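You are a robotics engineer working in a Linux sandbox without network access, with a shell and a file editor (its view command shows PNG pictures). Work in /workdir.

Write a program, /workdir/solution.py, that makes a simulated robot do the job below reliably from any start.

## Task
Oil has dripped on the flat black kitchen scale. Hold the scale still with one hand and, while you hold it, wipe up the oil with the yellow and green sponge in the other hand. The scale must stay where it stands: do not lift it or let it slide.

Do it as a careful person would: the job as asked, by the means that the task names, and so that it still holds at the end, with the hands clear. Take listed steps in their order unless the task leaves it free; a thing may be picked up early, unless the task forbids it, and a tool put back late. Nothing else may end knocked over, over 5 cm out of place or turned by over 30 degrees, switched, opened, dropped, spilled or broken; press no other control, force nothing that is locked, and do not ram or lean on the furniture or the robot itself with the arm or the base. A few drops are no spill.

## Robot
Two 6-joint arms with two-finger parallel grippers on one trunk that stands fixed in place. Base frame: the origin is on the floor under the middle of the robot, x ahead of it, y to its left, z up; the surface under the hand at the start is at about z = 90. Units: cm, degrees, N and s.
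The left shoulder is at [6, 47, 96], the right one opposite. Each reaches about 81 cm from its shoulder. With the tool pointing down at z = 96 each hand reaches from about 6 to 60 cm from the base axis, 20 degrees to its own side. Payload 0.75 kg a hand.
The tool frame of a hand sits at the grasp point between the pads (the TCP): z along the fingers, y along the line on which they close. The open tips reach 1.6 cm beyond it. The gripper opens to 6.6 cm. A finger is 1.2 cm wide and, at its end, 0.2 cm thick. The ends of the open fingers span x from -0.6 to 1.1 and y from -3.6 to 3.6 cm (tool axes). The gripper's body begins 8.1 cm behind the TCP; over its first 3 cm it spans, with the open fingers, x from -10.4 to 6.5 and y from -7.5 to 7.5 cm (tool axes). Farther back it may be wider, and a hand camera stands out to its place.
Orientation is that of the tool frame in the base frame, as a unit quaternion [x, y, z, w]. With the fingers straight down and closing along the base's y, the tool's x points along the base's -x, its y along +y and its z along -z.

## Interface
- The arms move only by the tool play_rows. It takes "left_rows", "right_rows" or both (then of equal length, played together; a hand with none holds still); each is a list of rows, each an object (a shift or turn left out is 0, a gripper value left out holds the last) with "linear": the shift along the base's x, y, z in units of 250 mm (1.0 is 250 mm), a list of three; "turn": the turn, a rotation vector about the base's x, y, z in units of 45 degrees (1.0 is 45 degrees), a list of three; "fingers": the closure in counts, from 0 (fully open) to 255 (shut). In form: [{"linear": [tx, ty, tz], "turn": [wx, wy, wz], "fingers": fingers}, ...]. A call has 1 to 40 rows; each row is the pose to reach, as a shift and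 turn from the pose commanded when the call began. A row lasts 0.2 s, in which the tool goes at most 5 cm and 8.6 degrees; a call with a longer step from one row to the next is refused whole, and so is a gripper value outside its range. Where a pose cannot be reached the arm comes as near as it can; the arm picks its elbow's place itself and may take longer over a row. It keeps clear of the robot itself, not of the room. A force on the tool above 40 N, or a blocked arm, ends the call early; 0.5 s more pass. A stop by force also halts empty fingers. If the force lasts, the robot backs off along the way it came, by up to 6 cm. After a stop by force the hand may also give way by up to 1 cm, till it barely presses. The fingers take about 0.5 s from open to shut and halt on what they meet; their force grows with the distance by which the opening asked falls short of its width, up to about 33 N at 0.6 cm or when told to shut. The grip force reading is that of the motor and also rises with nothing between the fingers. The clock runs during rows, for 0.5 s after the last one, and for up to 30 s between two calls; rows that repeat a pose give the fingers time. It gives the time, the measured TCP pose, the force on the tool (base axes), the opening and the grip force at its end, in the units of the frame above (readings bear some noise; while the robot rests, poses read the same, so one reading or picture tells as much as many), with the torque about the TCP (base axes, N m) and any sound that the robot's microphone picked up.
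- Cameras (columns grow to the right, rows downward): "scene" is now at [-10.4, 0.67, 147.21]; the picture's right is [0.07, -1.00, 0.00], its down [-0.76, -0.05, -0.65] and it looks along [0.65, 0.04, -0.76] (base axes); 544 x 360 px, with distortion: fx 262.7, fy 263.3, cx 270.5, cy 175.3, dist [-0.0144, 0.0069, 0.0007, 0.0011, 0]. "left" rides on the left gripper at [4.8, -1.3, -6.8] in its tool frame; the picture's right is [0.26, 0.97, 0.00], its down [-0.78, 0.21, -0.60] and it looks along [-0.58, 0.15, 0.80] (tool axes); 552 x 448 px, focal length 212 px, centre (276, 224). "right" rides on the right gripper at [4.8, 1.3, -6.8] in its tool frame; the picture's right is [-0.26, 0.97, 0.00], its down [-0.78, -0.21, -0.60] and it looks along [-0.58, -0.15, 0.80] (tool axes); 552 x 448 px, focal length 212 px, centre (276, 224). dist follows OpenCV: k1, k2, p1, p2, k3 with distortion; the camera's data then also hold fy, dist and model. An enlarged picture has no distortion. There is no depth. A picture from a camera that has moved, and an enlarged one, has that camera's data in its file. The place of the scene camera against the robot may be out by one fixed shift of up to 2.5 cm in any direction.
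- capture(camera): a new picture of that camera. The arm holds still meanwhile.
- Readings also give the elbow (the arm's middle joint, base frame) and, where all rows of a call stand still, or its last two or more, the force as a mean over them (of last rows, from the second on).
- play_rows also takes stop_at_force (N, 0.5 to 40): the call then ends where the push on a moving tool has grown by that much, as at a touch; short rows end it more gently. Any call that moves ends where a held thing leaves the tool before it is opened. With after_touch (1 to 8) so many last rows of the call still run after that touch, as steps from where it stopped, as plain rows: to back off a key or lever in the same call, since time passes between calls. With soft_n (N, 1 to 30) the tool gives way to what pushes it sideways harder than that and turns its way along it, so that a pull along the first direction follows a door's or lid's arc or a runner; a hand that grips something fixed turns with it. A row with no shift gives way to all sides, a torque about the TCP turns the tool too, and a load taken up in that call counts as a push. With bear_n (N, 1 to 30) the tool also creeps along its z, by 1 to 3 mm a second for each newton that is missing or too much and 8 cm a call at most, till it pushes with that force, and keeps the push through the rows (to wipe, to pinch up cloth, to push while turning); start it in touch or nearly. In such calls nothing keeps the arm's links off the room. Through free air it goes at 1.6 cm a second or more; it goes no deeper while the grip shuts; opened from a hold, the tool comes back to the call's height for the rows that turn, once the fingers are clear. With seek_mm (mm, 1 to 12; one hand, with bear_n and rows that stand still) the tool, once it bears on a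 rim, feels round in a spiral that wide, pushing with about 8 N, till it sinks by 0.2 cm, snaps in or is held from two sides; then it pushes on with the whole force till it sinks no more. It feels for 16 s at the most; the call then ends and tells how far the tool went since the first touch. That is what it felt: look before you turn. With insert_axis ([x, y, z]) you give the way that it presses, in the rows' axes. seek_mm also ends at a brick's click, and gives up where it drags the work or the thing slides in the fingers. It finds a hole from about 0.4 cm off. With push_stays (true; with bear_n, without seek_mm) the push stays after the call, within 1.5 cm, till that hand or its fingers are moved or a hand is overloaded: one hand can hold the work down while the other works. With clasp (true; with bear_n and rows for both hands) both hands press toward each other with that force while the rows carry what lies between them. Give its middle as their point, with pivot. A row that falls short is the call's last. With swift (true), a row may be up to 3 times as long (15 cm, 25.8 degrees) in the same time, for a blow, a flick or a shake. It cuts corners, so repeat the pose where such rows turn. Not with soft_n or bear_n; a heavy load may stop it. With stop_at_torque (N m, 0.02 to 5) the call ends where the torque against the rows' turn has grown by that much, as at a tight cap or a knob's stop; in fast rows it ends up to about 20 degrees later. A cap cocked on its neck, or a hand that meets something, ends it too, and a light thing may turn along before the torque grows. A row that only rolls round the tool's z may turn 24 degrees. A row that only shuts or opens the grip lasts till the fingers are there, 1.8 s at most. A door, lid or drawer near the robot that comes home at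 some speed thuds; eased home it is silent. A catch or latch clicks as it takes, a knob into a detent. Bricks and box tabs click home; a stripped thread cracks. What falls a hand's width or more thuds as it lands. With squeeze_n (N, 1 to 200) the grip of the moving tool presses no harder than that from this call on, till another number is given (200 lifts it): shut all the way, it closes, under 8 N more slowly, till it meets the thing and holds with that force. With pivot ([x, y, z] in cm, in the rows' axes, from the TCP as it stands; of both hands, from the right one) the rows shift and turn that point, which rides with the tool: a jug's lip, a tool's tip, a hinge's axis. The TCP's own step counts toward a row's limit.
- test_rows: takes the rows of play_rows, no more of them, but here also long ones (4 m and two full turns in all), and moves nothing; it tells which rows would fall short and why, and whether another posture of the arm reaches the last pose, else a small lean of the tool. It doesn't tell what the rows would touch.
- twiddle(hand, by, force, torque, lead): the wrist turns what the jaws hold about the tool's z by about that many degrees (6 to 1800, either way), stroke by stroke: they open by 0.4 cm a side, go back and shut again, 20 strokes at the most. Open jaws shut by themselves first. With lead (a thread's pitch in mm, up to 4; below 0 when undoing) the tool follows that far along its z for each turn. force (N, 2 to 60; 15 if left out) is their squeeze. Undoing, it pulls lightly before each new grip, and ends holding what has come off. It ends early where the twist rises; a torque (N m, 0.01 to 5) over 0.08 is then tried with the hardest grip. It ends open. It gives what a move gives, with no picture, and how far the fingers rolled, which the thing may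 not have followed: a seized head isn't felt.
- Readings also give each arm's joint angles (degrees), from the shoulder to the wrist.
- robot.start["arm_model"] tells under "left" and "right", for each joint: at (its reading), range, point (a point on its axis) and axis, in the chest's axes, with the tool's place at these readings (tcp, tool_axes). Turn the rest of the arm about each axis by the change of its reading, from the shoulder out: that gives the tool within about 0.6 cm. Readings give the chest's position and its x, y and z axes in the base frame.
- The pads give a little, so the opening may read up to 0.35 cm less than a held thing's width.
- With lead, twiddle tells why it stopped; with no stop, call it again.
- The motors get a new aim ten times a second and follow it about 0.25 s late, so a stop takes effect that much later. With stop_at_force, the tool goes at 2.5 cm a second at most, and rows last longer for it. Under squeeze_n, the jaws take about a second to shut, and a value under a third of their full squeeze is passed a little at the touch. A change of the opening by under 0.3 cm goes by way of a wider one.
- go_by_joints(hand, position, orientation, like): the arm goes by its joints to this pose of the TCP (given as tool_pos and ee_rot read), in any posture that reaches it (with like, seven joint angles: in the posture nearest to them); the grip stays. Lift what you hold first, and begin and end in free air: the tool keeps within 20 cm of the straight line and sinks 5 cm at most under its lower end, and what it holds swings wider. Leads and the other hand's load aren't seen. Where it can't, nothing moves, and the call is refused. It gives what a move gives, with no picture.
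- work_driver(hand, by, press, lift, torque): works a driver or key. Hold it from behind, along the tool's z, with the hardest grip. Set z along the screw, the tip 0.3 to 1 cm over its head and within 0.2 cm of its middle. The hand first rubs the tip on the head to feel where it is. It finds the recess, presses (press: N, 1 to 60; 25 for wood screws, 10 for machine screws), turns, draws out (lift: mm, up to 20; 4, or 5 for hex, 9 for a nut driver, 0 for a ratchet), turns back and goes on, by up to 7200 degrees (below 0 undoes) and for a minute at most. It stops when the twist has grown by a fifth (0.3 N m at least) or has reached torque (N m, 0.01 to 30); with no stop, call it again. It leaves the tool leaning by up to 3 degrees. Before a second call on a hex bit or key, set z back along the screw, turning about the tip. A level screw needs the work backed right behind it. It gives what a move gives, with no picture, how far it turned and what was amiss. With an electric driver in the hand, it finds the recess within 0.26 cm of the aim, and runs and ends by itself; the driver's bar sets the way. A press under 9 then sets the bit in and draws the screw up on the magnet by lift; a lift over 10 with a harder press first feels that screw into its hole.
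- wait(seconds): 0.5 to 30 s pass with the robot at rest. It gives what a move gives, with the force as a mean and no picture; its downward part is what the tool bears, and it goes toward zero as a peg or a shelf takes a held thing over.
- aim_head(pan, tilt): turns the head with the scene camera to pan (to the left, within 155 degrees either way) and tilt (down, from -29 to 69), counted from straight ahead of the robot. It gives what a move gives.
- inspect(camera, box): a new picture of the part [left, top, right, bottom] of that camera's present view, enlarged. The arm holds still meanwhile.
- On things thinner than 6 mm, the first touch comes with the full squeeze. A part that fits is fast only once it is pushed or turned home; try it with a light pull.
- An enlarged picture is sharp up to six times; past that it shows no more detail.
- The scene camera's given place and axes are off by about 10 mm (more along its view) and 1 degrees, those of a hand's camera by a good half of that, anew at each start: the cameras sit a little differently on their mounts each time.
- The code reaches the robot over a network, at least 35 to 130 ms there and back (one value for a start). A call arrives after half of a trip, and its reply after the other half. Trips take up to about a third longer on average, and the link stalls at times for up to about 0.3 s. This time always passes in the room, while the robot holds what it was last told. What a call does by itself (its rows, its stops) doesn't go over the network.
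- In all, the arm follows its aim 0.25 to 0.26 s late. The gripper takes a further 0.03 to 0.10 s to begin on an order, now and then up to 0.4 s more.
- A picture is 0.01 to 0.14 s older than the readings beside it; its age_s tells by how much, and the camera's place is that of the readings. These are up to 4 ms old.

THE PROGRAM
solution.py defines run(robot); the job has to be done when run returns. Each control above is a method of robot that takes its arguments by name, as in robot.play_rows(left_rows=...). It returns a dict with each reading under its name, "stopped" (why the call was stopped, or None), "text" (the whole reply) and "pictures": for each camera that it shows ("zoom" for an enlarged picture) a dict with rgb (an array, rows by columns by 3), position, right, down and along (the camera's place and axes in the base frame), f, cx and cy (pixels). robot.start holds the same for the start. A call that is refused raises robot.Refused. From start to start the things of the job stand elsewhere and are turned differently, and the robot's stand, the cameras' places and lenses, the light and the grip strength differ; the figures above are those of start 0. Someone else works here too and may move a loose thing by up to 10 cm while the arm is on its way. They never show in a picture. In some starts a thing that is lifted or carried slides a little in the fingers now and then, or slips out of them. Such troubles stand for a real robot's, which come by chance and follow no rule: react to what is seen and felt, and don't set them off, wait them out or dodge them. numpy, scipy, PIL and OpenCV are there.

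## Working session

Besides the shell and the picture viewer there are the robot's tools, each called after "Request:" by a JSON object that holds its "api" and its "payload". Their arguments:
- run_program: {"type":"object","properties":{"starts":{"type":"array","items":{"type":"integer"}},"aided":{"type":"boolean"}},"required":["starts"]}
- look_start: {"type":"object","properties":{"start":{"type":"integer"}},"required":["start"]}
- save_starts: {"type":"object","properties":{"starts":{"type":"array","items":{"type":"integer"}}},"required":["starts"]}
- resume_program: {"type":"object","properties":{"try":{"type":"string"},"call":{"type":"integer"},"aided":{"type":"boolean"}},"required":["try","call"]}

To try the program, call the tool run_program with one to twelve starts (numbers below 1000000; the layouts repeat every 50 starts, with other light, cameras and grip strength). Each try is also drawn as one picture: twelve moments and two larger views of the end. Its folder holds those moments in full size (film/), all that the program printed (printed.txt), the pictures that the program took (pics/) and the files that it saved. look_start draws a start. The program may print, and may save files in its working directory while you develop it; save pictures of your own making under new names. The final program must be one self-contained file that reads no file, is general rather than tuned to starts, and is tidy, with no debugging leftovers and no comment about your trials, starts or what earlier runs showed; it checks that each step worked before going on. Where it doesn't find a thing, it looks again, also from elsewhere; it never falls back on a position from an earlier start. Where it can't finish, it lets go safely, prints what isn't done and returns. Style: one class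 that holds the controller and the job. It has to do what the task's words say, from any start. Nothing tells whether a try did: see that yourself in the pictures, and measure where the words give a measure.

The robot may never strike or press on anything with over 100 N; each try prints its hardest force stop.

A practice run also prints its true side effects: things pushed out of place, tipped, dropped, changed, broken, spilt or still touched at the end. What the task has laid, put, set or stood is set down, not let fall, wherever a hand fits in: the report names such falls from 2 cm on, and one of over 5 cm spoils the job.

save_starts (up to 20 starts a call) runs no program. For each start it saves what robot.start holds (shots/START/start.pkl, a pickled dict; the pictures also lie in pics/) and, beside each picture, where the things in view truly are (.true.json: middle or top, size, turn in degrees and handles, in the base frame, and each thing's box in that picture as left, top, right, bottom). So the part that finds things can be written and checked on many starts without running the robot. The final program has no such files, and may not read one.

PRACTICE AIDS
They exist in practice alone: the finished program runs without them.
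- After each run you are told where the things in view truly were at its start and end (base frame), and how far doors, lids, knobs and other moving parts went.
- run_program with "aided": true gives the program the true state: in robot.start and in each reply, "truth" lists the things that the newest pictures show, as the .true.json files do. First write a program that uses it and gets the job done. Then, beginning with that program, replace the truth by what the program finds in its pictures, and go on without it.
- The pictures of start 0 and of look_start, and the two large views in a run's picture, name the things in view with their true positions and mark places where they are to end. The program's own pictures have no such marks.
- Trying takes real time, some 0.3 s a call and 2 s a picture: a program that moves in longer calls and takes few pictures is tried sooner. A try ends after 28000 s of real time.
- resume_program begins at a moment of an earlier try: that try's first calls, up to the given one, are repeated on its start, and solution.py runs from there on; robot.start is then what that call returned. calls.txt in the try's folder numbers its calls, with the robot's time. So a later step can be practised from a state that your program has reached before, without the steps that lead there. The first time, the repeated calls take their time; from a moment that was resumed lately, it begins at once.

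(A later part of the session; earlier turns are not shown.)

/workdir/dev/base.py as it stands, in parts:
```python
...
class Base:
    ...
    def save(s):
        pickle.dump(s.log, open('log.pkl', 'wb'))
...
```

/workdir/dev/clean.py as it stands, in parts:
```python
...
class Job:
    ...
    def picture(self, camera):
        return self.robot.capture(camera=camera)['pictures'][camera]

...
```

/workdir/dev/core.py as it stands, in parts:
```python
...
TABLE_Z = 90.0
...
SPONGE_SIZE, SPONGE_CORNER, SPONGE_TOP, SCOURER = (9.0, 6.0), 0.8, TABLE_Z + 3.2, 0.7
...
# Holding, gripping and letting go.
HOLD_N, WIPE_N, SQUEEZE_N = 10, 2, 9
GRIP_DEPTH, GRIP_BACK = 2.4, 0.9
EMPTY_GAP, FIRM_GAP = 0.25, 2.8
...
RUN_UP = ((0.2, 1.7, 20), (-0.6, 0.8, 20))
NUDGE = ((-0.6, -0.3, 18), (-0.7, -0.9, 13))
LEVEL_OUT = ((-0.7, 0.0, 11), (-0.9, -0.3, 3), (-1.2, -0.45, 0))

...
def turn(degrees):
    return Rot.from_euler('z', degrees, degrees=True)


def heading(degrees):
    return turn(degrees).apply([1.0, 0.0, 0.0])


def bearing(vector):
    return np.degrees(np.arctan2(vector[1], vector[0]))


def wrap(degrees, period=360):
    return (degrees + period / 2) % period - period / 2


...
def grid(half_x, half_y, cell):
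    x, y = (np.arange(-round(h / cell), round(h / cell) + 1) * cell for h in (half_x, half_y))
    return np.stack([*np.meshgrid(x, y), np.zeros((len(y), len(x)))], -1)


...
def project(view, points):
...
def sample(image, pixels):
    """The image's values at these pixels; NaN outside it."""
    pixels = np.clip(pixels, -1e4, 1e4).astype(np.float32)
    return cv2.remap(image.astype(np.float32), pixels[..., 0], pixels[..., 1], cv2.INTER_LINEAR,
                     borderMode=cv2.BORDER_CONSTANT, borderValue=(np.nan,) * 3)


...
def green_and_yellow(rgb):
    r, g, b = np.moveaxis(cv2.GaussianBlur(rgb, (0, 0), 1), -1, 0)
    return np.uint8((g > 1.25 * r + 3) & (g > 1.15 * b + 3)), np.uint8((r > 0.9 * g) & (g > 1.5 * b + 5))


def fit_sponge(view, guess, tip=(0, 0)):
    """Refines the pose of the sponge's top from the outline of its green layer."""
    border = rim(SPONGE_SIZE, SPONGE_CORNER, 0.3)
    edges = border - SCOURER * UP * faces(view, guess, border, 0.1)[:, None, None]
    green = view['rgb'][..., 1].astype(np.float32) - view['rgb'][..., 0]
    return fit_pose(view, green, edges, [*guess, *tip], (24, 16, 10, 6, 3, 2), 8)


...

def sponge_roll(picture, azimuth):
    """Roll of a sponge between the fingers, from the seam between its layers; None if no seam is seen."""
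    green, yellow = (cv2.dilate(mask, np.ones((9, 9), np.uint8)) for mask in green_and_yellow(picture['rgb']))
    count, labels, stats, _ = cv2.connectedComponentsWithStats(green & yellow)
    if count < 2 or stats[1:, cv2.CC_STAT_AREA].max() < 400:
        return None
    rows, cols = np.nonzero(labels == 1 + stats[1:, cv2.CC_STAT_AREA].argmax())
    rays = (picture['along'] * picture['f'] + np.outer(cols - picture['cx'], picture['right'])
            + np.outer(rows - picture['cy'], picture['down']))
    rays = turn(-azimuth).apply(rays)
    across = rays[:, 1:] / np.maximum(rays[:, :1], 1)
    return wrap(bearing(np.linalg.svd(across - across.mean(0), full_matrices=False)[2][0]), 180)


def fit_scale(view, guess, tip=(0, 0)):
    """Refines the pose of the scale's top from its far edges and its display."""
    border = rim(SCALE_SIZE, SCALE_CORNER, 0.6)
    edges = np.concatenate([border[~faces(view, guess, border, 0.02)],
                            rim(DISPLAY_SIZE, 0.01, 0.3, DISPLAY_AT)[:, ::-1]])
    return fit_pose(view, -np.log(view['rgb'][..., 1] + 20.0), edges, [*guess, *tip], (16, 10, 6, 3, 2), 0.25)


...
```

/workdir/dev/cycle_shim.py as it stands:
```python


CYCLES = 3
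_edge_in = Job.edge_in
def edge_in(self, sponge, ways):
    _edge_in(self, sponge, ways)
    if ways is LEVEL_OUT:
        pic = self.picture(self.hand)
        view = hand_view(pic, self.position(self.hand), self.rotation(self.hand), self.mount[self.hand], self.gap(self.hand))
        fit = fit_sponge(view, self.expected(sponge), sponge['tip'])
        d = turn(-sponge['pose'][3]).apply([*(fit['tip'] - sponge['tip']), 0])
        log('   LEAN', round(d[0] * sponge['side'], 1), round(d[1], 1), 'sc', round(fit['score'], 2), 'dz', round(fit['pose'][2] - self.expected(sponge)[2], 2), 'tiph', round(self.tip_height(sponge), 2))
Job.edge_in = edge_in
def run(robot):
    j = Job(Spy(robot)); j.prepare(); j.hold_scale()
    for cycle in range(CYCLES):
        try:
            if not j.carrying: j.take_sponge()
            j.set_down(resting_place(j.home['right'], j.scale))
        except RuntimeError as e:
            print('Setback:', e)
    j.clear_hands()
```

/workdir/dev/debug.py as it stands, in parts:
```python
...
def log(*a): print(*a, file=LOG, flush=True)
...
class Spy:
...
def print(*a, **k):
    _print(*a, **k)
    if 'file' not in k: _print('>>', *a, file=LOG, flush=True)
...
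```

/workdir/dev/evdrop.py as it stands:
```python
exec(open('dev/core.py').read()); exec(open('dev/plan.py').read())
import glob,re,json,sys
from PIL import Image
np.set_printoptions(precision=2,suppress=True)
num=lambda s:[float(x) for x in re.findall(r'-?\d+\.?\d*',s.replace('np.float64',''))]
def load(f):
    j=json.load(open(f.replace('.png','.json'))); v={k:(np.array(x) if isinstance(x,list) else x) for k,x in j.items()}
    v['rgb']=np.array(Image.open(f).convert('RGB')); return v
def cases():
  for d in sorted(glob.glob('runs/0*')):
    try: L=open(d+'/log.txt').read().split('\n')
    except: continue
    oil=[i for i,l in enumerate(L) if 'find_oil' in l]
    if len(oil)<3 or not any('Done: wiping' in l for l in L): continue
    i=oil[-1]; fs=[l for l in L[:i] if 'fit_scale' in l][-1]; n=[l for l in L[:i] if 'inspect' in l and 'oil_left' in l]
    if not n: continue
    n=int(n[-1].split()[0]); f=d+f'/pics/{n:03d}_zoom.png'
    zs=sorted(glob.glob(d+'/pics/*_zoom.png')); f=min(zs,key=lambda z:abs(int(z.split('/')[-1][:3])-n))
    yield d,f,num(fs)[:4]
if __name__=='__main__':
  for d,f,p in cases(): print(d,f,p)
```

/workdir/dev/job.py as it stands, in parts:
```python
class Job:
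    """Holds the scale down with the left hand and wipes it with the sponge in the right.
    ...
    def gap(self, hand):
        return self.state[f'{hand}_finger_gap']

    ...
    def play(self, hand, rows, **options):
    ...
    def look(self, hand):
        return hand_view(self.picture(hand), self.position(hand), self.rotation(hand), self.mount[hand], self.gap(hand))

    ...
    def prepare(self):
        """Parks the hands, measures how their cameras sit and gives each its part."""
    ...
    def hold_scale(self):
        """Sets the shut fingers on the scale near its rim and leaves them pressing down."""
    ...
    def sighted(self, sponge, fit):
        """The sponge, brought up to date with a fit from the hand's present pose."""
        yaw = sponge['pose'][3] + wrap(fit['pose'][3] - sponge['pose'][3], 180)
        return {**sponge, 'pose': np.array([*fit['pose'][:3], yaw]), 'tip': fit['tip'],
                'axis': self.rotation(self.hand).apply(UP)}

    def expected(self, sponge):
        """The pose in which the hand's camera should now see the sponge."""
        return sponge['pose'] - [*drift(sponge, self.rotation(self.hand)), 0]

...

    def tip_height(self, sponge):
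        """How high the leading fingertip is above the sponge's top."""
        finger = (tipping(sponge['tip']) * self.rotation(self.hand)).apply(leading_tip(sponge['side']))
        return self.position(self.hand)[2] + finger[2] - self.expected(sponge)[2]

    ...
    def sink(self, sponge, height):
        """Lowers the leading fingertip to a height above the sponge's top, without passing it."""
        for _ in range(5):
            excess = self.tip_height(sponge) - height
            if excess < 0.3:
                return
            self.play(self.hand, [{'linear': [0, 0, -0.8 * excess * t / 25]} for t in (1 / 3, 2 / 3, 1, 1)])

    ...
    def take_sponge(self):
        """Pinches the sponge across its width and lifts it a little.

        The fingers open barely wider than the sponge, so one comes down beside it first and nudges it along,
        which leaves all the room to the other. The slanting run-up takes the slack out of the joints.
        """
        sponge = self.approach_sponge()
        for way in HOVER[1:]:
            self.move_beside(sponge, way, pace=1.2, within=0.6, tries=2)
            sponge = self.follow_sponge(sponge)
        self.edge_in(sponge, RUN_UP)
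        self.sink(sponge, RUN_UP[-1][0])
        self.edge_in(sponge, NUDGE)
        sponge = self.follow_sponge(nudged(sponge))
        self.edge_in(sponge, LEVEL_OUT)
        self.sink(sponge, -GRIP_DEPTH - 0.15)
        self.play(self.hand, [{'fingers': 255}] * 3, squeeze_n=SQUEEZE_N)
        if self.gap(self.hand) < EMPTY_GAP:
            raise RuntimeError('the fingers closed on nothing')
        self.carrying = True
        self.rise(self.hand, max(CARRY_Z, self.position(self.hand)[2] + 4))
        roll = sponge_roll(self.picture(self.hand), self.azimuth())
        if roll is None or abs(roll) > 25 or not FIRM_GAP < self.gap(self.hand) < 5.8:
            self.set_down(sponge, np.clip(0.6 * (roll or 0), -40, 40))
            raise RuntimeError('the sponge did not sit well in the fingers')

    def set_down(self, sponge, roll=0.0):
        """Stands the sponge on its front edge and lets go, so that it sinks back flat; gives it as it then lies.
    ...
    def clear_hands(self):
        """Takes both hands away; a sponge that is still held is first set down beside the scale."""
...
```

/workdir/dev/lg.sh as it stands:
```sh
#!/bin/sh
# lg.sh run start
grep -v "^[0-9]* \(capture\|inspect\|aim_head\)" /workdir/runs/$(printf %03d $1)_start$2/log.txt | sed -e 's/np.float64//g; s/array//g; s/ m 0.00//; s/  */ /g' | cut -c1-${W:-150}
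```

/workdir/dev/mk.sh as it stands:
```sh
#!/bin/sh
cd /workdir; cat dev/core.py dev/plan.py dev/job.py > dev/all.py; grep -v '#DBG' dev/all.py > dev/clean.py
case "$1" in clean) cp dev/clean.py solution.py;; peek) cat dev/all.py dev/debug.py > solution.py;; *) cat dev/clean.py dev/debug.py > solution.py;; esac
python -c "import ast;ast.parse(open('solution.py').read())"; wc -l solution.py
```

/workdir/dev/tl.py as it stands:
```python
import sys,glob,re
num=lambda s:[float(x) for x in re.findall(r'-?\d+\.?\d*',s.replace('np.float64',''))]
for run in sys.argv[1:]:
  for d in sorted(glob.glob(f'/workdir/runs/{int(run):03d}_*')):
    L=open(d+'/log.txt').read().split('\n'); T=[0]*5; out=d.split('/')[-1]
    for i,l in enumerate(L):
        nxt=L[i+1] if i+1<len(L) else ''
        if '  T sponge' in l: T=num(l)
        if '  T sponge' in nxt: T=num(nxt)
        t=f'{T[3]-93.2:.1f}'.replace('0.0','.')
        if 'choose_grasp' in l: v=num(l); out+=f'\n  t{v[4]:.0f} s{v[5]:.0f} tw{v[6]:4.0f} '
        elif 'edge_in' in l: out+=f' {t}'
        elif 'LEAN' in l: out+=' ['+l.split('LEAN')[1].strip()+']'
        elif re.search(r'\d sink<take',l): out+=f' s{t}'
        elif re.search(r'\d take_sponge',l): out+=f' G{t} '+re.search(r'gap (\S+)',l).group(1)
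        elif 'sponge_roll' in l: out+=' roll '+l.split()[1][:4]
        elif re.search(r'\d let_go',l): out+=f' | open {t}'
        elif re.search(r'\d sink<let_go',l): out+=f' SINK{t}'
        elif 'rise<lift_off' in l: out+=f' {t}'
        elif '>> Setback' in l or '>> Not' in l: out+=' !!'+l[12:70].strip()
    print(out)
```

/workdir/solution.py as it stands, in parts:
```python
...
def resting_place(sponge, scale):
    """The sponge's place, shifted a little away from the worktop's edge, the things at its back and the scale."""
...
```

```bash
cd /workdir && for s in 113 103; do W=125 dev/lg.sh 48 $s | grep -A1 "edge_in\|LEAN\|sink<take" | grep -v "^--" | sed 's/move<move_beside<//' | head -48; echo; done
```

```text
26 31.6 edge_in r [43.33 -8.26 97.31] st 43.3 F [-3.1, -3.3, 4.5] gap 6.6 0.1 H 
27 33.5 edge_in r [44.13 -8.85 96.45] st 43.0 F [1.4, 3.1, 7.0] gap 6.6 0.0 H 
28 35.3 edge_in r [44.99 -9.79 95.99] st 42.9 F [-2.2, -0.3, 5.0] gap 6.6 0.1 H 
 T sponge [46.8, -8.7, 91.6] top 93.2 yaw 52
29 36.7 edge_in r [ 45.38 -10.31 95.36] st 42.9 F [-11.3, -8.5, 1.0] gap 6.6 0.0 H 
 T sponge [47.0, -8.8, 91.6] top 93.2 yaw 56
31 37.9 edge_in r [ 45.69 -10.16 95.58] st 42.9 F [-3.7, -1.9, 4.3] gap 6.6 0.1 H 
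32 39.5 edge_in r [ 45.94 -10.69 94.96] st 43.3 F [-11.5, -8.2, 0.2] gap 6.6 0.0 H 
33 40.9 edge_in r [ 46.21 -10.75 94.78] st 43.6 F [-13.4, -8.7, -0.9] gap 6.6 0.1 H 
 T sponge [47.1, -8.8, 91.6] top 93.2 yaw 56
 LEAN 0.4 0.9 sc 0.98 dz 0.16 tiph -1.19
35 42.5 sink<take_sponge r [ 46.36 -10.58 94.06] st 43.5 F [2.3, 2.1, 6.8] gap 6.6 0.0 H 
36 44.0 sink<take_sponge r [ 46.44 -10.52 93.59] st 43.5 F [2.2, 1.8, 6.9] gap 6.6 0.1 H 
 T sponge [47.1, -8.9, 91.6] top 93.2 yaw 56
62 76.5 edge_in r [41.34 -9.79 97.33] st 40.9 F [-0.4, 2.5, 7.2] gap 6.6 0.1 H 
63 78.6 edge_in r [ 41.97 -10.69 96.26] st 40.5 F [-0.3, 3.0, 5.2] gap 6.6 0.1 H 
64 80.4 edge_in r [ 42.83 -11.51 95.74] st 40.5 F [-6.0, -4.8, 2.3] gap 6.6 0.0 H 
 T sponge [44.8, -10.3, 91.6] top 93.2 yaw 50
65 81.8 edge_in r [ 43.46 -12.02 95.29] st 40.6 F [-12.3, -9.3, 0.3] gap 6.6 0.0 H 
 T sponge [45.1, -10.5, 91.6] top 93.2 yaw 55
67 83.0 edge_in r [ 43.68 -11.73 95.36] st 40.5 F [-6.7, -4.3, 1.7] gap 6.6 0.0 H 
68 84.6 edge_in r [ 44.26 -12.16 94.99] st 41.0 F [-11.6, -6.9, 0.1] gap 6.6 0.1 H 
 T sponge [45.2, -10.6, 91.9] top 93.8 yaw 55
69 85.6 edge_in r [ 44.37 -12.37 94.85] st 41.2 F [-13.0, -7.8, 0.2] gap 6.6 0.1 H 
 T sponge [45.3, -10.7, 92.0] top 94.2 yaw 54
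 LEAN -10.1 3.2 sc 0.99 dz 0.49 tiph -1.12
71 87.3 sink<take_sponge r [ 44.66 -12.14 94.24] st 41.1 F [2.3, 0.8, 8.0] gap 6.6 0.0 H 
 T sponge [45.4, -10.7, 92.1] top 94.4 yaw 55
72 88.7 sink<take_sponge r [ 44.64 -12.16 93.41] st 41.0 F [3.0, 1.2, 6.6] gap 6.6 0.1 H 
 T sponge [45.4, -9.5, 93.4] top 96.9 yaw 41

26 31.3 edge_in r [ 27.2 -15.52 96.66] st 30.9 F [-2.1, 0.3, 6.9] gap 6.6 0.0 H 
27 33.1 edge_in r [ 27.99 -15.99 95.83] st 30.3 F [-1.4, 1.7, 7.7] gap 6.6 0.1 H 
28 34.9 edge_in r [ 28.83 -16.65 95.41] st 30.2 F [-6.7, -7.1, 0.6] gap 6.6 0.0 H 
29 36.5 edge_in r [ 29.77 -16.86 95.1 ] st 30.7 F [-7.3, -7.7, -1.6] gap 6.6 0.1 H 
 T sponge [30.9, -15.7, 91.6] top 93.2 yaw 67
31 37.7 edge_in r [ 29.88 -16.59 95.05] st 31.2 F [-8.8, -9.4, -3.0] gap 6.6 0.1 H 
32 39.1 edge_in r [ 30.49 -16.83 94.74] st 31.9 F [-10.5, -7.8, -2.6] gap 6.6 0.0 H 
 T sponge [31.0, -15.8, 91.6] top 93.2 yaw 67
33 40.4 edge_in r [ 30.73 -16.83 94.5 ] st 31.9 F [-7.8, -5.3, -0.8] gap 6.6 0.0 H 
 T sponge [31.1, -15.7, 91.6] top 93.2 yaw 66
 LEAN 0.2 -0.4 sc 0.98 dz -0.04 tiph -1.18
35 42.0 sink<take_sponge r [ 30.87 -16.66 93.76] st 31.7 F [-0.1, 1.9, 8.0] gap 6.6 0.2 H 
36 43.4 sink<take_sponge r [ 30.87 -16.78 93.2 ] st 31.4 F [-3.1, -1.5, 3.5] gap 6.6 0.0 H 
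 T sponge [31.2, -15.8, 91.6] top 93.2 yaw 67
62 76.0 edge_in r [ 26.66 -15.56 96.74] st 30.6 F [-2.1, 0.9, 7.1] gap 6.57 0.1 H 
63 77.9 edge_in r [ 27.56 -16.05 95.74] st 30.1 F [-2.4, 1.8, 6.7] gap 6.57 0.0 H 
64 79.7 edge_in r [ 28.37 -16.82 95.28] st 30.0 F [-8.0, -7.6, 0.8] gap 6.57 0.0 H 
65 81.3 edge_in r [ 29.33 -16.85 95.02] st 30.6 F [-9.2, -8.5, 0.6] gap 6.57 0.0 H 
 T sponge [30.5, -15.9, 91.6] top 93.2 yaw 66
67 82.5 edge_in r [ 29.7 -16.8 95.02] st 30.8 F [-5.6, -10.5, -3.1] gap 6.57 0.0 H 
 T sponge [30.9, -15.8, 91.6] top 93.2 yaw 65
68 83.8 edge_in r [ 29.84 -16.82 94.7 ] st 31.3 F [-7.0, -5.9, 0.8] gap 6.58 0.1 H 
 T sponge [31.0, -15.8, 91.6] top 93.2 yaw 65
69 85.0 edge_in r [ 30.28 -17.03 94.49] st 31.5 F [-9.7, -7.6, -0.6] gap 6.58 0.2 H 
 T sponge [31.1, -15.8, 91.8] top 93.7 yaw 66
 LEAN -5.2 -0.4 sc 0.97 dz 0.19 tiph -1.16
71 86.6 sink<take_sponge r [ 30.55 -16.86 93.73] st 31.5 F [-2.7, -2.1, 7.1] gap 6.58 0.0 H 
 T sponge [31.3, -15.9, 92.1] top 94.5 yaw 67
72 88.1 sink<take_sponge r [ 30.58 -16.96 93.11] st 31.2 F [1.8, -0.3, 7.4] gap 6.57 0.0 H 
 T sponge [31.4, -15.6, 93.3] top 96.6 yaw 56
```

```bash
cd /workdir && python - <<'E'
import glob,re
from PIL import Image, ImageDraw
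ims=[]
for s in (113,103):
    d=f'runs/048_start{s}'; fs=sorted(glob.glob(d+'/pics/*_right.png'))[2:]
    print(s,[f[-13:-10] for f in fs])
    for k in (3,4,12,13):
        im=Image.open(fs[k]).convert('RGB'); ImageDraw.Draw(im).text((4,4),f'{s} {fs[k][-13:-10]}',fill=(255,0,255)); ims.append(im)
M=Image.new('RGB',(552*4,448*2))
for k,i in enumerate(ims): M.paste(i,(552*(k%4),448*(k//4)))
M.resize((1800,730)).save('dev/t.png')
E
```

```text
113 ['024', '027', '029', '035', '040', '047', '056', '058', '060', '067', '069', '072', '078', '083', '090', '099', '114']
103 ['024', '027', '029', '035', '040', '047', '054', '058', '060', '067', '070', '072', '078', '083', '090', '097', '112']
```

View /workdir/dev/t.png

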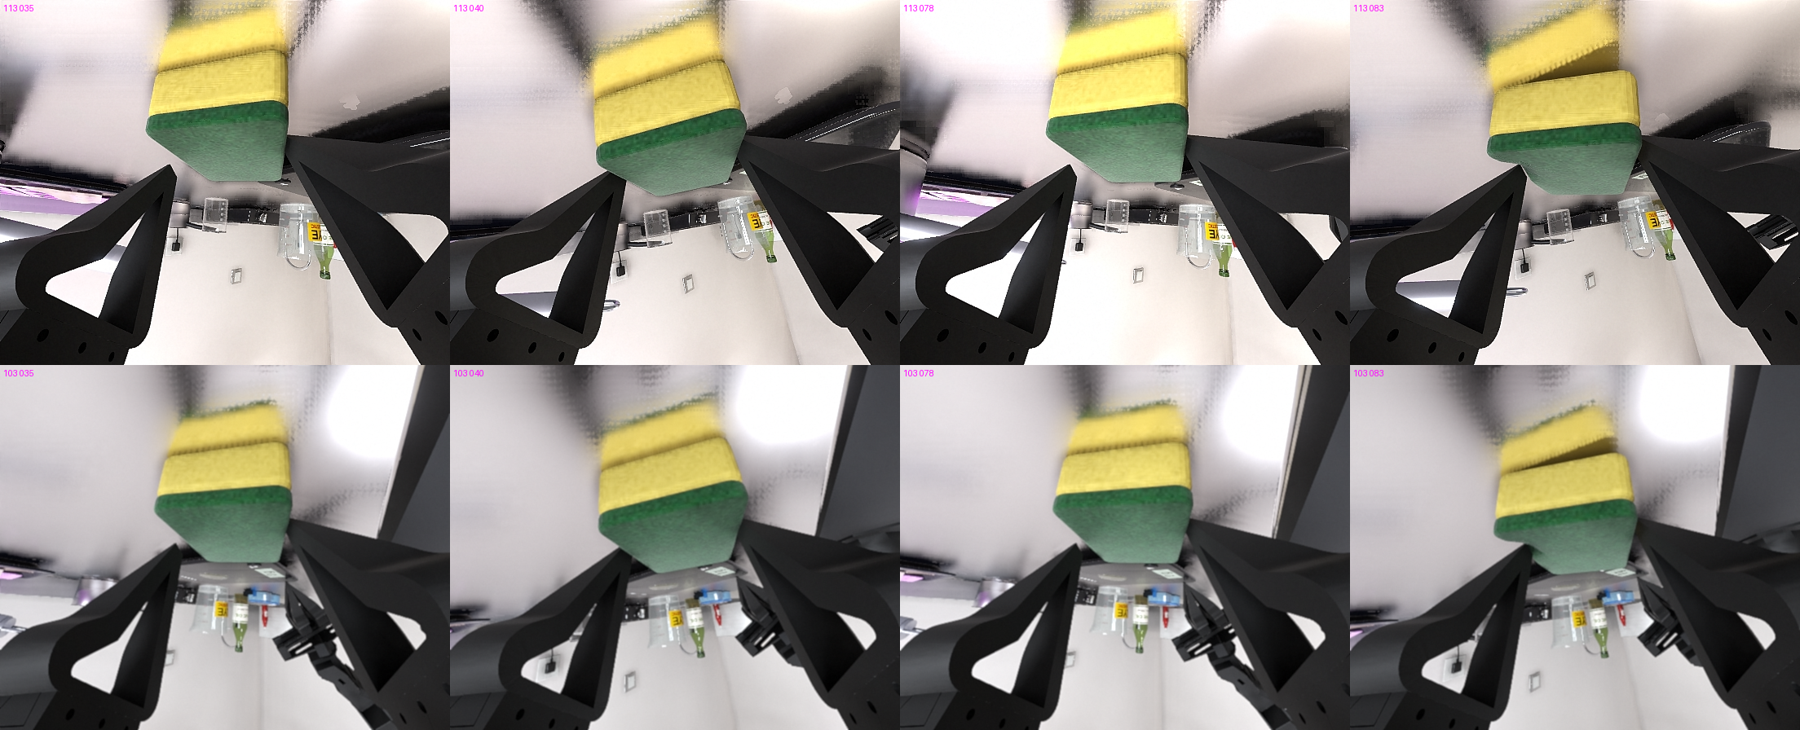

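```bash
cd /workdir && python - <<'E'
p='/workdir/dev/job.py'; s=open(p).read()
old='''            excess = self.tip_height(sponge) - height
            if excess < 0.3:
                return
'''
new='''            excess = self.tip_height(sponge) - height
            if excess < 0.3 or self.state[f'{self.hand}_contact_force'][2] > BLOCKED_N:
                return
'''
assert old in s; s=s.replace(old,new)
old='''        self.edge_in(sponge, LEVEL_OUT)
        self.sink(sponge, -GRIP_DEPTH - 0.15)
        self.play(self.hand, [{'fingers': 255}] * 3, squeeze_n=SQUEEZE_N)
        if self.gap(self.hand) < EMPTY_GAP:
            raise RuntimeError('the fingers closed on nothing')
'''
new='''        self.edge_in(sponge, LEVEL_OUT)
        if abs(self.lean_of(sponge)) > 2.5:
            self.edge_in(sponge, RUN_UP[::-1])
            raise RuntimeError("a finger caught the sponge's edge")
        self.sink(sponge, -GRIP_DEPTH - 0.15)
        self.play(self.hand, [{'fingers': 255}] * 3, squeeze_n=SQUEEZE_N)
        if self.gap(self.hand) < FIRM_GAP:
            raise RuntimeError("the fingers did not close on the sponge's flanks")
'''
assert old in s; s=s.replace(old,new)
old='''    def tip_height(self, sponge):'''
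new='''    def lean_of(self, sponge):
        """By how many degrees the sponge has been tipped toward a flank since it was last sighted."""
        fit = fit_sponge(self.look(self.hand), self.expected(sponge), sponge['tip'])
        return (fit['tip'] - sponge['tip']) @ heading(sponge['pose'][3])[:2]

    def tip_height(self, sponge):'''
assert old in s; s=s.replace(old,new)
open(p,'w').write(s)
p='/workdir/dev/core.py'; s=open(p).read()
s=s.replace("HOLD_N, WIPE_N, SQUEEZE_N = 10, 2, 9","HOLD_N, WIPE_N, SQUEEZE_N, BLOCKED_N = 10, 2, 9, 18")
s=s.replace("LEVEL_OUT = ((-0.7, 0.0, 11), (-0.9, -0.3, 3), (-1.2, -0.45, 0))","LEVEL_OUT = ((-0.7, -0.2, 11), (-0.9, -0.8, 4), (-1.3, -1.1, 0))")
open(p,'w').write(s)
p='/workdir/dev/debug.py'; s=open(p).read()
s=s.replace("def run(robot):","""_lean = Job.lean_of
def lean_of(self, sponge):
    r = _lean(self, sponge); log('   LEAN', round(r * sponge['side'], 1), 'h', round(self.tip_height(sponge), 1)); return r
Job.lean_of = lean_of
def run(robot):""")
open(p,'w').write(s)
open('/workdir/dev/cycle_shim.py','w').write('''

CYCLES = 5
def run(robot):
    j = Job(Spy(robot)); j.prepare(); j.hold_scale()
    for cycle in range(CYCLES):
        try:
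            if not j.carrying: j.take_sponge()
            j.set_down(resting_place(j.home['right'], j.scale))
        except RuntimeError as e:
            print('Setback:', e)
    j.clear_hands()
''')
E
dev/mk.sh && cat dev/cycle_shim.py >> solution.py
```

```text
1010 solution.py
```

Request:
{"api": "run_program", "payload": {"starts": [103,37,113,66,109,95], "aided": true}}

```text
start 103: the program ran to its end; ended at 252 s after 200 calls; force stops 0; side effects: none; picture: runs/049_start103/film.png
truly, at the start (base frame, cm): sponge middle [30.5, -15.8, 91.6]; kitchen scale middle [43.0, 0.0, 90.9], turned -90.0 degrees; kitchen scale tare button middle [34.4, -5.5, 91.9], slid to -0.0 (shut 0.0, open 0.2); cordless stick blender middle [67.5, -43.5, 108.5], turned -90.0 degrees; saucepan of soap batter middle [68.5, -36.4, 96.3], turned -90.0 degrees; jug of lye solution middle [64.0, 25.0, 97.2], turned 110.0 degrees
truly, at the end (base frame, cm): sponge middle [30.0, -15.9, 91.6]; kitchen scale middle [43.1, -0.1, 90.9], turned -90.0 degrees; splash goggles middle [56.6, 44.1, 91.9], turned -87.0 degrees; cordless stick blender middle [67.5, -43.5, 108.5], turned -90.0 degrees; jug of lye solution middle [64.0, 25.0, 97.2], turned 110.0 degrees; kitchen scale tare button middle [34.6, -5.7, 91.9], slid to -0.0 (shut 0.0, open 0.2); lid middle [68.0, 49.0, 113.3], turned -70.0 degrees; saucepan of soap batter middle [68.5, -36.4, 96.3], turned -90.0 degrees; bottle of olive oil middle [68.0, 49.0, 101.9], turned -70.0 degrees
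truly, parts that move: kitchen scale tare button slides from 0 (shut) to 2 (open) mm: -0 at the start, -0 to -0 on the way, -0 at the end

start 37: the program ran to its end; ended at 245 s after 213 calls; force stops 0; side effects: none; picture: runs/049_start37/film.png
truly, at the start (base frame, cm): sponge middle [40.6, -19.5, 91.6]; kitchen scale middle [41.3, 5.6, 90.9], turned 18.0 degrees; kitchen scale tare button middle [49.2, -0.9, 91.9], slid to -0.0 (shut 0.0, open 0.2); jug of lye solution middle [64.0, 30.0, 97.2], turned 110.0 degrees
truly, at the end (base frame, cm): sponge middle [40.0, -19.3, 91.6]; kitchen scale middle [41.3, 5.5, 90.9], turned 17.0 degrees; splash goggles middle [56.6, 49.1, 91.9], turned -87.0 degrees; jug of lye solution middle [64.0, 30.0, 97.2], turned 110.0 degrees; cordless stick blender middle [67.5, -38.5, 108.5], turned -90.0 degrees; kitchen scale tare button middle [49.1, -1.0, 91.9], slid to -0.0 (shut 0.0, open 0.2); saucepan of soap batter middle [68.5, -31.4, 96.3], turned -90.0 degrees
truly, parts that move: kitchen scale tare button slides from 0 (shut) to 2 (open) mm: -0 at the start, -0 to -0 on the way, -0 at the end; induction plate heat dial turns from 210 (shut) to 0 (open) degrees: 210 at the start, 210 to 210 on the way, 210 at the end

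start 113: the program ran to its end; ended at 247 s after 198 calls; force stops 0; side effects: none; picture: runs/049_start113/film.png
truly, at the start (base frame, cm): sponge middle [46.7, -8.6, 91.6]; kitchen scale middle [43.9, 10.1, 90.9], turned 2.0 degrees; probe thermometer middle [58.0, -87.1, 90.9], turned -90.0 degrees; jug of lye solution middle [64.0, 35.0, 97.2], turned 110.0 degrees; spatula with a wooden handle middle [73.5, -68.5, 90.6], turned -178.0 degrees
truly, at the end (base frame, cm): sponge middle [44.5, -10.3, 91.6]; kitchen scale middle [44.0, 10.0, 90.9], turned 2.0 degrees; jug of lye solution middle [64.0, 35.0, 97.2], turned 110.0 degrees; splash goggles middle [56.6, 54.1, 91.9], turned -87.0 degrees; cordless stick blender middle [67.5, -33.5, 108.5], turned -90.0 degrees; kitchen scale tare button middle [49.8, 1.5, 91.9], slid to -0.0 (shut 0.0, open 0.2); saucepan of soap batter middle [68.5, -26.5, 96.3], turned -90.0 degrees
truly, parts that move: kitchen scale tare button slides from 0 (shut) to 2 (open) mm: -0 at the start, -0 to -0 on the way, -0 at the end

start 66: the program ran to its end; ended at 284 s after 229 calls; force stops 0; side effects: none; picture: runs/049_start66/film.png
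truly, at the start (base frame, cm): sponge middle [45.8, -24.6, 91.6]; kitchen scale middle [43.1, -1.0, 90.9], turned -150.0 degrees; kitchen scale tare button middle [34.0, 3.7, 91.9], slid to -0.0 (shut 0.0, open 0.2); jug of lye solution middle [64.0, 25.0, 97.2], turned 110.0 degrees
truly, at the end (base frame, cm): sponge middle [44.7, -24.1, 91.6]; kitchen scale middle [43.1, -1.2, 90.9], turned -151.0 degrees; splash goggles middle [56.6, 44.1, 91.9], turned -87.0 degrees; kitchen scale tare button middle [34.1, 3.7, 91.9], slid to -0.0 (shut 0.0, open 0.2); cordless stick blender middle [67.5, -43.5, 108.5], turned -90.0 degrees; jug of lye solution middle [64.0, 25.0, 97.2], turned 110.0 degrees; lid middle [68.0, 49.0, 113.3], turned -70.0 degrees; bottle of olive oil middle [68.0, 49.0, 101.9], turned -70.0 degrees; saucepan of soap batter middle [68.5, -36.4, 96.3], turned -90.0 degrees
truly, parts that move: kitchen scale tare button slides from 0 (shut) to 2 (open) mm: -0 at the start, -0 to -0 on the way, -0 at the end; induction plate heat dial turns from 210 (shut) to 0 (open) degrees: 210 at the start, 210 to 210 on the way, 210 at the end

start 109: the program ran to its end; ended at 229 s after 200 calls; force stops 0; side effects: none; picture: runs/049_start109/film.png
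truly, at the start (base frame, cm): sponge middle [29.0, -17.4, 91.6]; kitchen scale middle [43.0, 5.0, 90.9], turned -90.0 degrees; kitchen scale tare button middle [34.4, -0.5, 91.9], slid to -0.0 (shut 0.0, open 0.2); cordless stick blender middle [67.5, -38.5, 108.5], turned -90.0 degrees; jug of lye solution middle [64.0, 30.0, 97.2], turned 110.0 degrees; saucepan of soap batter middle [68.5, -31.5, 96.3], turned -90.0 degrees
truly, at the end (base frame, cm): sponge middle [29.0, -17.1, 91.6]; kitchen scale middle [43.1, 4.9, 90.9], turned -90.0 degrees; splash goggles middle [56.6, 49.1, 91.9], turned -87.0 degrees; jug of lye solution middle [64.0, 30.0, 97.2], turned 110.0 degrees; cordless stick blender middle [67.5, -38.5, 108.5], turned -90.0 degrees; kitchen scale tare button middle [34.6, -0.7, 91.9], slid to -0.0 (shut 0.0, open 0.2); lid middle [68.0, 54.0, 113.3], turned -70.0 degrees; saucepan of soap batter middle [68.5, -31.5, 96.3], turned -90.0 degrees
truly, parts that move: kitchen scale tare button slides from 0 (shut) to 2 (open) mm: -0 at the start, -0 to -0 on the way, -0 at the end

start 95: the program ran to its end; ended at 404 s after 297 calls; force stops 0; side effects: none; picture: runs/049_start95/film.png
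truly, at the start (base frame, cm): sponge middle [51.6, -15.7, 91.6]; kitchen scale middle [48.3, 4.1, 90.9], turned 100.0 degrees; kitchen scale tare button middle [55.8, 11.0, 91.9], slid to -0.0 (shut 0.0, open 0.2); probe thermometer middle [63.0, -92.1, 90.9], turned -90.0 degrees
truly, at the end (base frame, cm): sponge middle [48.4, -16.0, 91.6]; kitchen scale middle [48.4, 4.0, 90.9], turned 100.0 degrees; splash goggles middle [61.6, 49.1, 91.9], turned -87.0 degrees; kitchen scale tare button middle [55.9, 10.9, 91.9], slid to -0.0 (shut 0.0, open 0.2); jug of lye solution middle [69.0, 30.0, 97.2], turned 110.0 degrees; cordless stick blender middle [72.5, -38.5, 108.5], turned -90.0 degrees
truly, parts that move: kitchen scale tare button slides from 0 (shut) to 2 (open) mm: -0 at the start, -0 to -0 on the way, -0 at the end
```

```bash
cd /workdir; python dev/tl.py 49
```

```text
049_start103
  t32 s1 tw  17  . . . . . . . [0.7 h -1.3] s0.3 s. G. 4.54 roll 1.35 | open . . . .
  t32 s1 tw  15  . . . . . . . [0.6 h -1.4] s. s. G. 4.51 roll 1.56 | open . . . .
  t32 s1 tw  18  . . . . . . . [0.4 h -1.3] s. s. G. 4.54 roll 2.31 | open . . . .
  t32 s1 tw  16  . . . . . . . [0.4 h -1.4] s. s. G. 4.63 roll 2.17 | open . . . .
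  t32 s1 tw  15  . . . . . . . [0.5 h -1.3] s. s. G. 4.53 roll 1.63 | open . . . .
049_start109
  t32 s-1 tw -56  . . . . 0.1 . . [-0.6 h -1.2] s. s0.2 G0.1 4.37 roll 15.6 | open . . . .
  t32 s-1 tw -59  . . . . 0.1 0.1 . [-0.2 h -1.3] s. s0.1 G0.1 4.33 roll 16.3 | open . . . .
  t32 s-1 tw -58  . . . . . . . [-0.6 h -1.3] s. s0.1 G0.1 4.37 roll 16.4 | open . . . .
  t32 s-1 tw -60  . . . . . . . [-0.7 h -1.2] s. s0.1 G0.1 4.37 roll 15.6 | open . . . .
  t32 s-1 tw -63  . . . . . . . [-0.6 h -1.2] s. s0.1 G0.1 4.37 roll 15.8 | open . . . .
049_start113
  t40 s1 tw   9  . . . . . . . [0.4 h -1.3] s. s. G. 4.74 roll -0.2 | open . . .
  t40 s1 tw  13  . . s. . . . . . [0.8 h -1.3] s. s. G. 4.69 roll -0.7 | open . . .
  t40 s1 tw   8  . . . . . . . [0.5 h -1.2] s. s. G. 4.74 roll -0.2 | open . . .
  t40 s1 tw   9  . . . . . . . [0.8 h -1.3] s. s. G. 4.69 roll -0.2 | open . . .
  t40 s1 tw  13  . . . . . . . [0.9 h -1.2] s. s. G. 4.72 roll -0.6 | open . . .
049_start37
  t32 s1 tw  18  . . . . . . . [-0.0 h -1.3] s. s. G. 4.52 roll 2.86 | open . . . .
  t32 s1 tw  13  . . . . . . . [-0.6 h -1.3] s. s. G. 4.56 roll 2.70 | open . . . .
  t32 s1 tw  17  . . . . . 0.1 . [0.5 h -1.4] s. s. G. 4.67 roll 3.37 | open . . .
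  t32 s1 tw  16  . . . . . . . [0.2 h -1.3] s. s. G. 4.57 roll 2.88 | open . . . . .
  t32 s1 tw  13  . . . . . . . [-0.1 h -1.5] s. s. G. 4.69 roll 2.37 | open . . .
049_start66
  t32 s-1 tw -87  . . . . . . . [-0.7 h -1.3] s0.1 s0.3 G0.1 4.69 roll 15.7 | open . . . .
  t32 s-1 tw-103  . . . . . . . [-0.7 h -1.3] s0.2 s0.3 G0.3 4.73 roll 16.6 | open . . . .
  t32 s-1 tw-104  . . . . . . . [-0.5 h -1.3] s0.2 s0.4 G0.3 4.73 roll 15.6 | open . . . .
  t32 s-1 tw-115 
  t32 s1 tw  60  . . . 0.1 . 0.1 . [0.6 h -1.4] s. s. G. 4.33 roll 2.16 | open . . .
  t32 s-1 tw -87  . . . . . . . [-0.8 h -1.3] s0.1 s0.4 G0.4 4.73 roll 14.8 | open . . . .
049_start95
  t32 s-1 tw -90 
  t32 s-1 tw -91  . . . . . . . [0.0 h -1.2] s0.1 s0.4 G0.3 4.6 roll 20.8 | open . . . .
  t32 s-1 tw-101 
  t32 s-1 tw-102  . . . . . . . [0.3 h -1.4] s. s0.4 G0.3 4.56 roll 24.8 | open . . .
  t32 s-1 tw-100 
  t32 s-1 tw-100  . . . . . . . [0.5 h -1.3] s0.1 s0.4 G0.3 4.6 roll 20.3 | open . . . .
  t32 s-1 tw-103 
  t32 s-1 tw-104  . . . . . . . [0.4 h -1.3] s0.2 s0.2 s0.3 G0.2 4.72 roll 22.8 | open . . . . .
  t32 s-1 tw -99 
  t32 s-1 tw-101  . . . . . . . [0.3 h -1.3] s0.1 s0.3 G0.2 4.56 roll 20.2 | open . . . .
```

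```bash
cd /workdir; W=120 dev/lg.sh 49 95 | grep -B12 -A1 "sponge_roll 24" | sed 's/move<move_beside<//'; python - <<'E'
import glob,re
from PIL import Image, ImageDraw
d='runs/049_start95'; fs=sorted(glob.glob(d+'/pics/*_right.png'))
L=open(d+'/log.txt').read().split('\n'); caps=[i for i,l in enumerate(L) if re.match(r'\d+ capture .* right$',l)]
k=[j for j,i in enumerate(caps) if any('sponge_roll 24' in x for x in L[i:i+3])][0]+1
M=Image.new('RGB',(552*3,448))
for n,f in enumerate(fs[k-2:k+1]):
    im=Image.open(f).convert('RGB'); ImageDraw.Draw(im).text((4,4),f[-13:],fill=(255,0,255)); M.paste(im,(552*n,0))
M.save('dev/t.png')
E
```

```text
 LEAN 0.3 h -1.4
110 150.2 sink<take_sponge r [ 46.26 -15.36 93.77] st 56.6 F [0.6, 2.7, 6.2] gap 6.59 0.1 H 
 T sponge [46.7, -17.7, 91.6] top 93.2 yaw -78
111 151.6 sink<take_sponge r [ 46.22 -15.42 93.09] st 56.4 F [4.8, 6.5, 9.6] gap 6.59 0.3 H 
 T sponge [46.6, -17.7, 91.7] top 93.6 yaw -78
112 154.2 take_sponge r [ 46.22 -15.44 92.87] st 56.3 F [-11.5, -11.3, 2.0] gap 4.56 6.6 H 
 T sponge [46.7, -17.7, 91.7] top 93.5 yaw -76
113 155.8 move<rise<take_sponge r [ 46.12 -15.58 96.32] st 57.5 F [-10.6, -12.7, -5.2] gap 4.06 6.3 H 
 T sponge [46.6, -17.7, 94.2] top 96.7 yaw -75
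114 157.1 move<rise<take_sponge r [ 46.29 -15.43 96.85] st 57.6 F [7.1, 8.9, 0.0] gap 3.67 6.8 H 
 T sponge [46.8, -17.6, 94.7] top 97.3 yaw -75
 T sponge [46.8, -17.5, 94.6] top 97.3 yaw -75
 sponge_roll 24.881440094883416
116 158.6 move<set_down r [ 47.87 -14.18 96.83] st 57.5 F [21.9, 24.4, 4.7] gap 3.35 7.8 H 
```

View /workdir/dev/t.png

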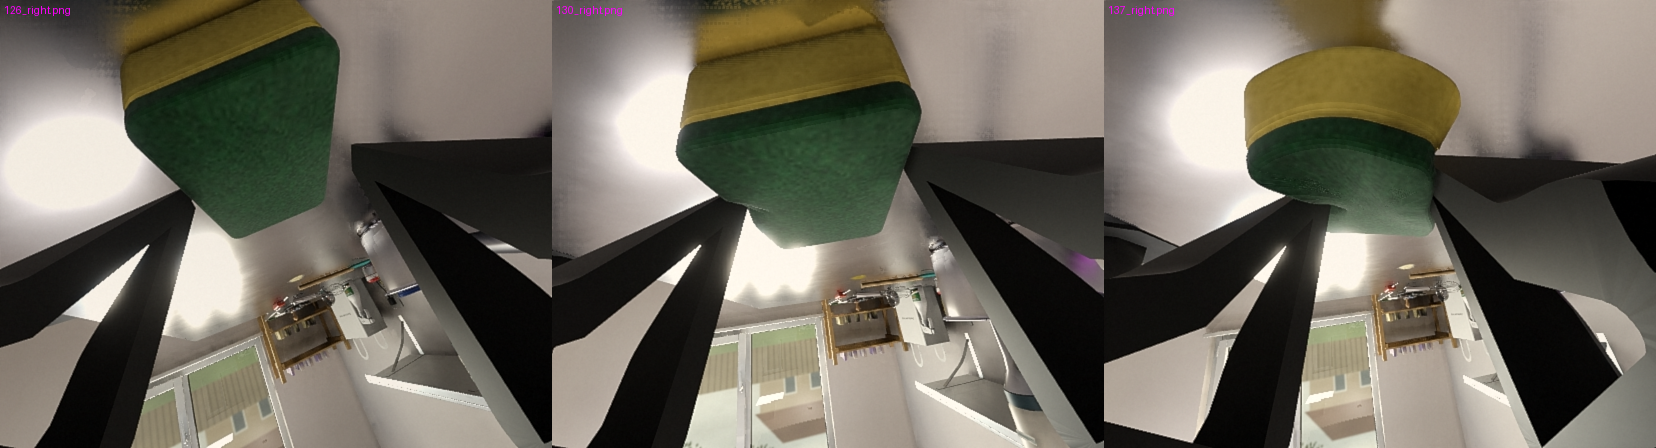

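```bash
cd /workdir && python - <<'E'
p='/workdir/dev/core.py'; s=open(p).read()
a=s.index('def sponge_roll(picture, azimuth):'); b=s.index('def fit_scale(view')
s=s[:a]+'''def find_seam(green, yellow):
    """The mask of the longest seam between the sponge's layers, or None."""
    band = cv2.dilate(green, np.ones((9, 9), np.uint8)) & cv2.dilate(yellow, np.ones((9, 9), np.uint8))
    count, labels, stats, _ = cv2.connectedComponentsWithStats(band)
    if count < 2 or stats[1:, cv2.CC_STAT_AREA].max() < 400:
        return None
    return labels == 1 + stats[1:, cv2.CC_STAT_AREA].argmax()


def main_bearing(points):
    """The direction of a line through the points, up to half a turn."""
    return wrap(bearing(np.linalg.svd(points - points.mean(0), full_matrices=False)[2][0]), 180)


def sponge_roll(picture, azimuth):
    """Roll of a sponge between the fingers; None if its seam is not seen."""
    seam = find_seam(*green_and_yellow(picture['rgb']))
    if seam is None:
        return None
    rows, cols = np.nonzero(seam)
    rays = (picture['along'] * picture['f'] + np.outer(cols - picture['cx'], picture['right'])
            + np.outer(rows - picture['cy'], picture['down']))
    rays = turn(-azimuth).apply(rays)
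    return main_bearing(rays[:, 1:] / np.maximum(rays[:, :1], 1))


def find_standing_sponge(view, near, spans):
    """The seam's middle on top of a sponge that stands on its flank and the way its yellow side faces, or None."""
    plane = grid(*spans, 0.1) + [near[0], near[1], TABLE_Z + SPONGE_SIZE[1]]
    green, yellow = green_and_yellow(np.nan_to_num(sample(view['rgb'], project(view, plane))))
    seam = find_seam(green, yellow)
    if seam is None:
        return None
    middle, across = plane[seam].mean(0), heading(main_bearing(plane[seam]) + 90)
    return middle, across * np.sign(across @ (plane[seam & (yellow > 0)].mean(0) - middle))


'''+s[b:]
open(p,'w').write(s)
E
cat > dev/evstand.py <<'E'
exec(open('dev/evdrop.py').read().split("def cases")[0])
for d,true in (('runs/047_start103',(31,-16.7,71)),('runs/048_start103',(30.6,-16.4,0)),('runs/048_start113',(45.6,-10.5,0))):
    T=[l for l in open(d+'/log.txt') if 'T sponge' in l][-1].strip(); print(d,T)
    for f in sorted(glob.glob(d+'/pics/*_scene.png'))[-3:]+sorted(glob.glob(d+'/pics/*_right.png'))[-1:]:
        r=find_standing_sponge(load(f),(37,-10),(15,40))
        print('  ',f[-14:],r and (r[0],round(bearing(r[1]))))
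E
python dev/evstand.py
```

```text
runs/047_start103 T sponge [31.0, -16.7, 93.3] top 96.5 yaw 71
   /172_scene.png None
   /174_scene.png None
   /176_scene.png None
   /178_right.png (array([ 32.91, -15.66,  96.  ]), 159)
runs/048_start103 T sponge [30.6, -16.4, 93.3] top 96.5 yaw 69
   /106_scene.png None
   /108_scene.png None
   /110_scene.png None
   /112_right.png (array([ 32.53, -15.38,  96.  ]), 158)
runs/048_start113 T sponge [45.6, -10.5, 93.3] top 96.5 yaw 50
   /108_scene.png None
   /110_scene.png None
   /112_scene.png None
   /114_right.png None
```

```bash
cd /workdir && cat > dev/evstand2.py <<'E'
exec(open('dev/evdrop.py').read().split("def cases")[0])
rows=[]
for d in ('runs/048_start103','runs/048_start113'):
    row=[]
    for f in sorted(glob.glob(d+'/pics/*_scene.png'))[-3:-2]+sorted(glob.glob(d+'/pics/*_right.png'))[-1:]:
        v=load(f); plane=grid(15,30,0.1)+[37,-10,96]
        rgb=np.nan_to_num(sample(v['rgb'],project(v,plane))); g,y=green_and_yellow(rgb)
        m=np.stack([y*255,(g|y)*255,0*g],-1)
        row+= [np.uint8(rgb),np.uint8(m)]
    rows.append(np.hstack(row))
Image.fromarray(np.vstack(rows)).save('dev/t.png')
E
python dev/evstand2.py
```

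```text
(no output)
```

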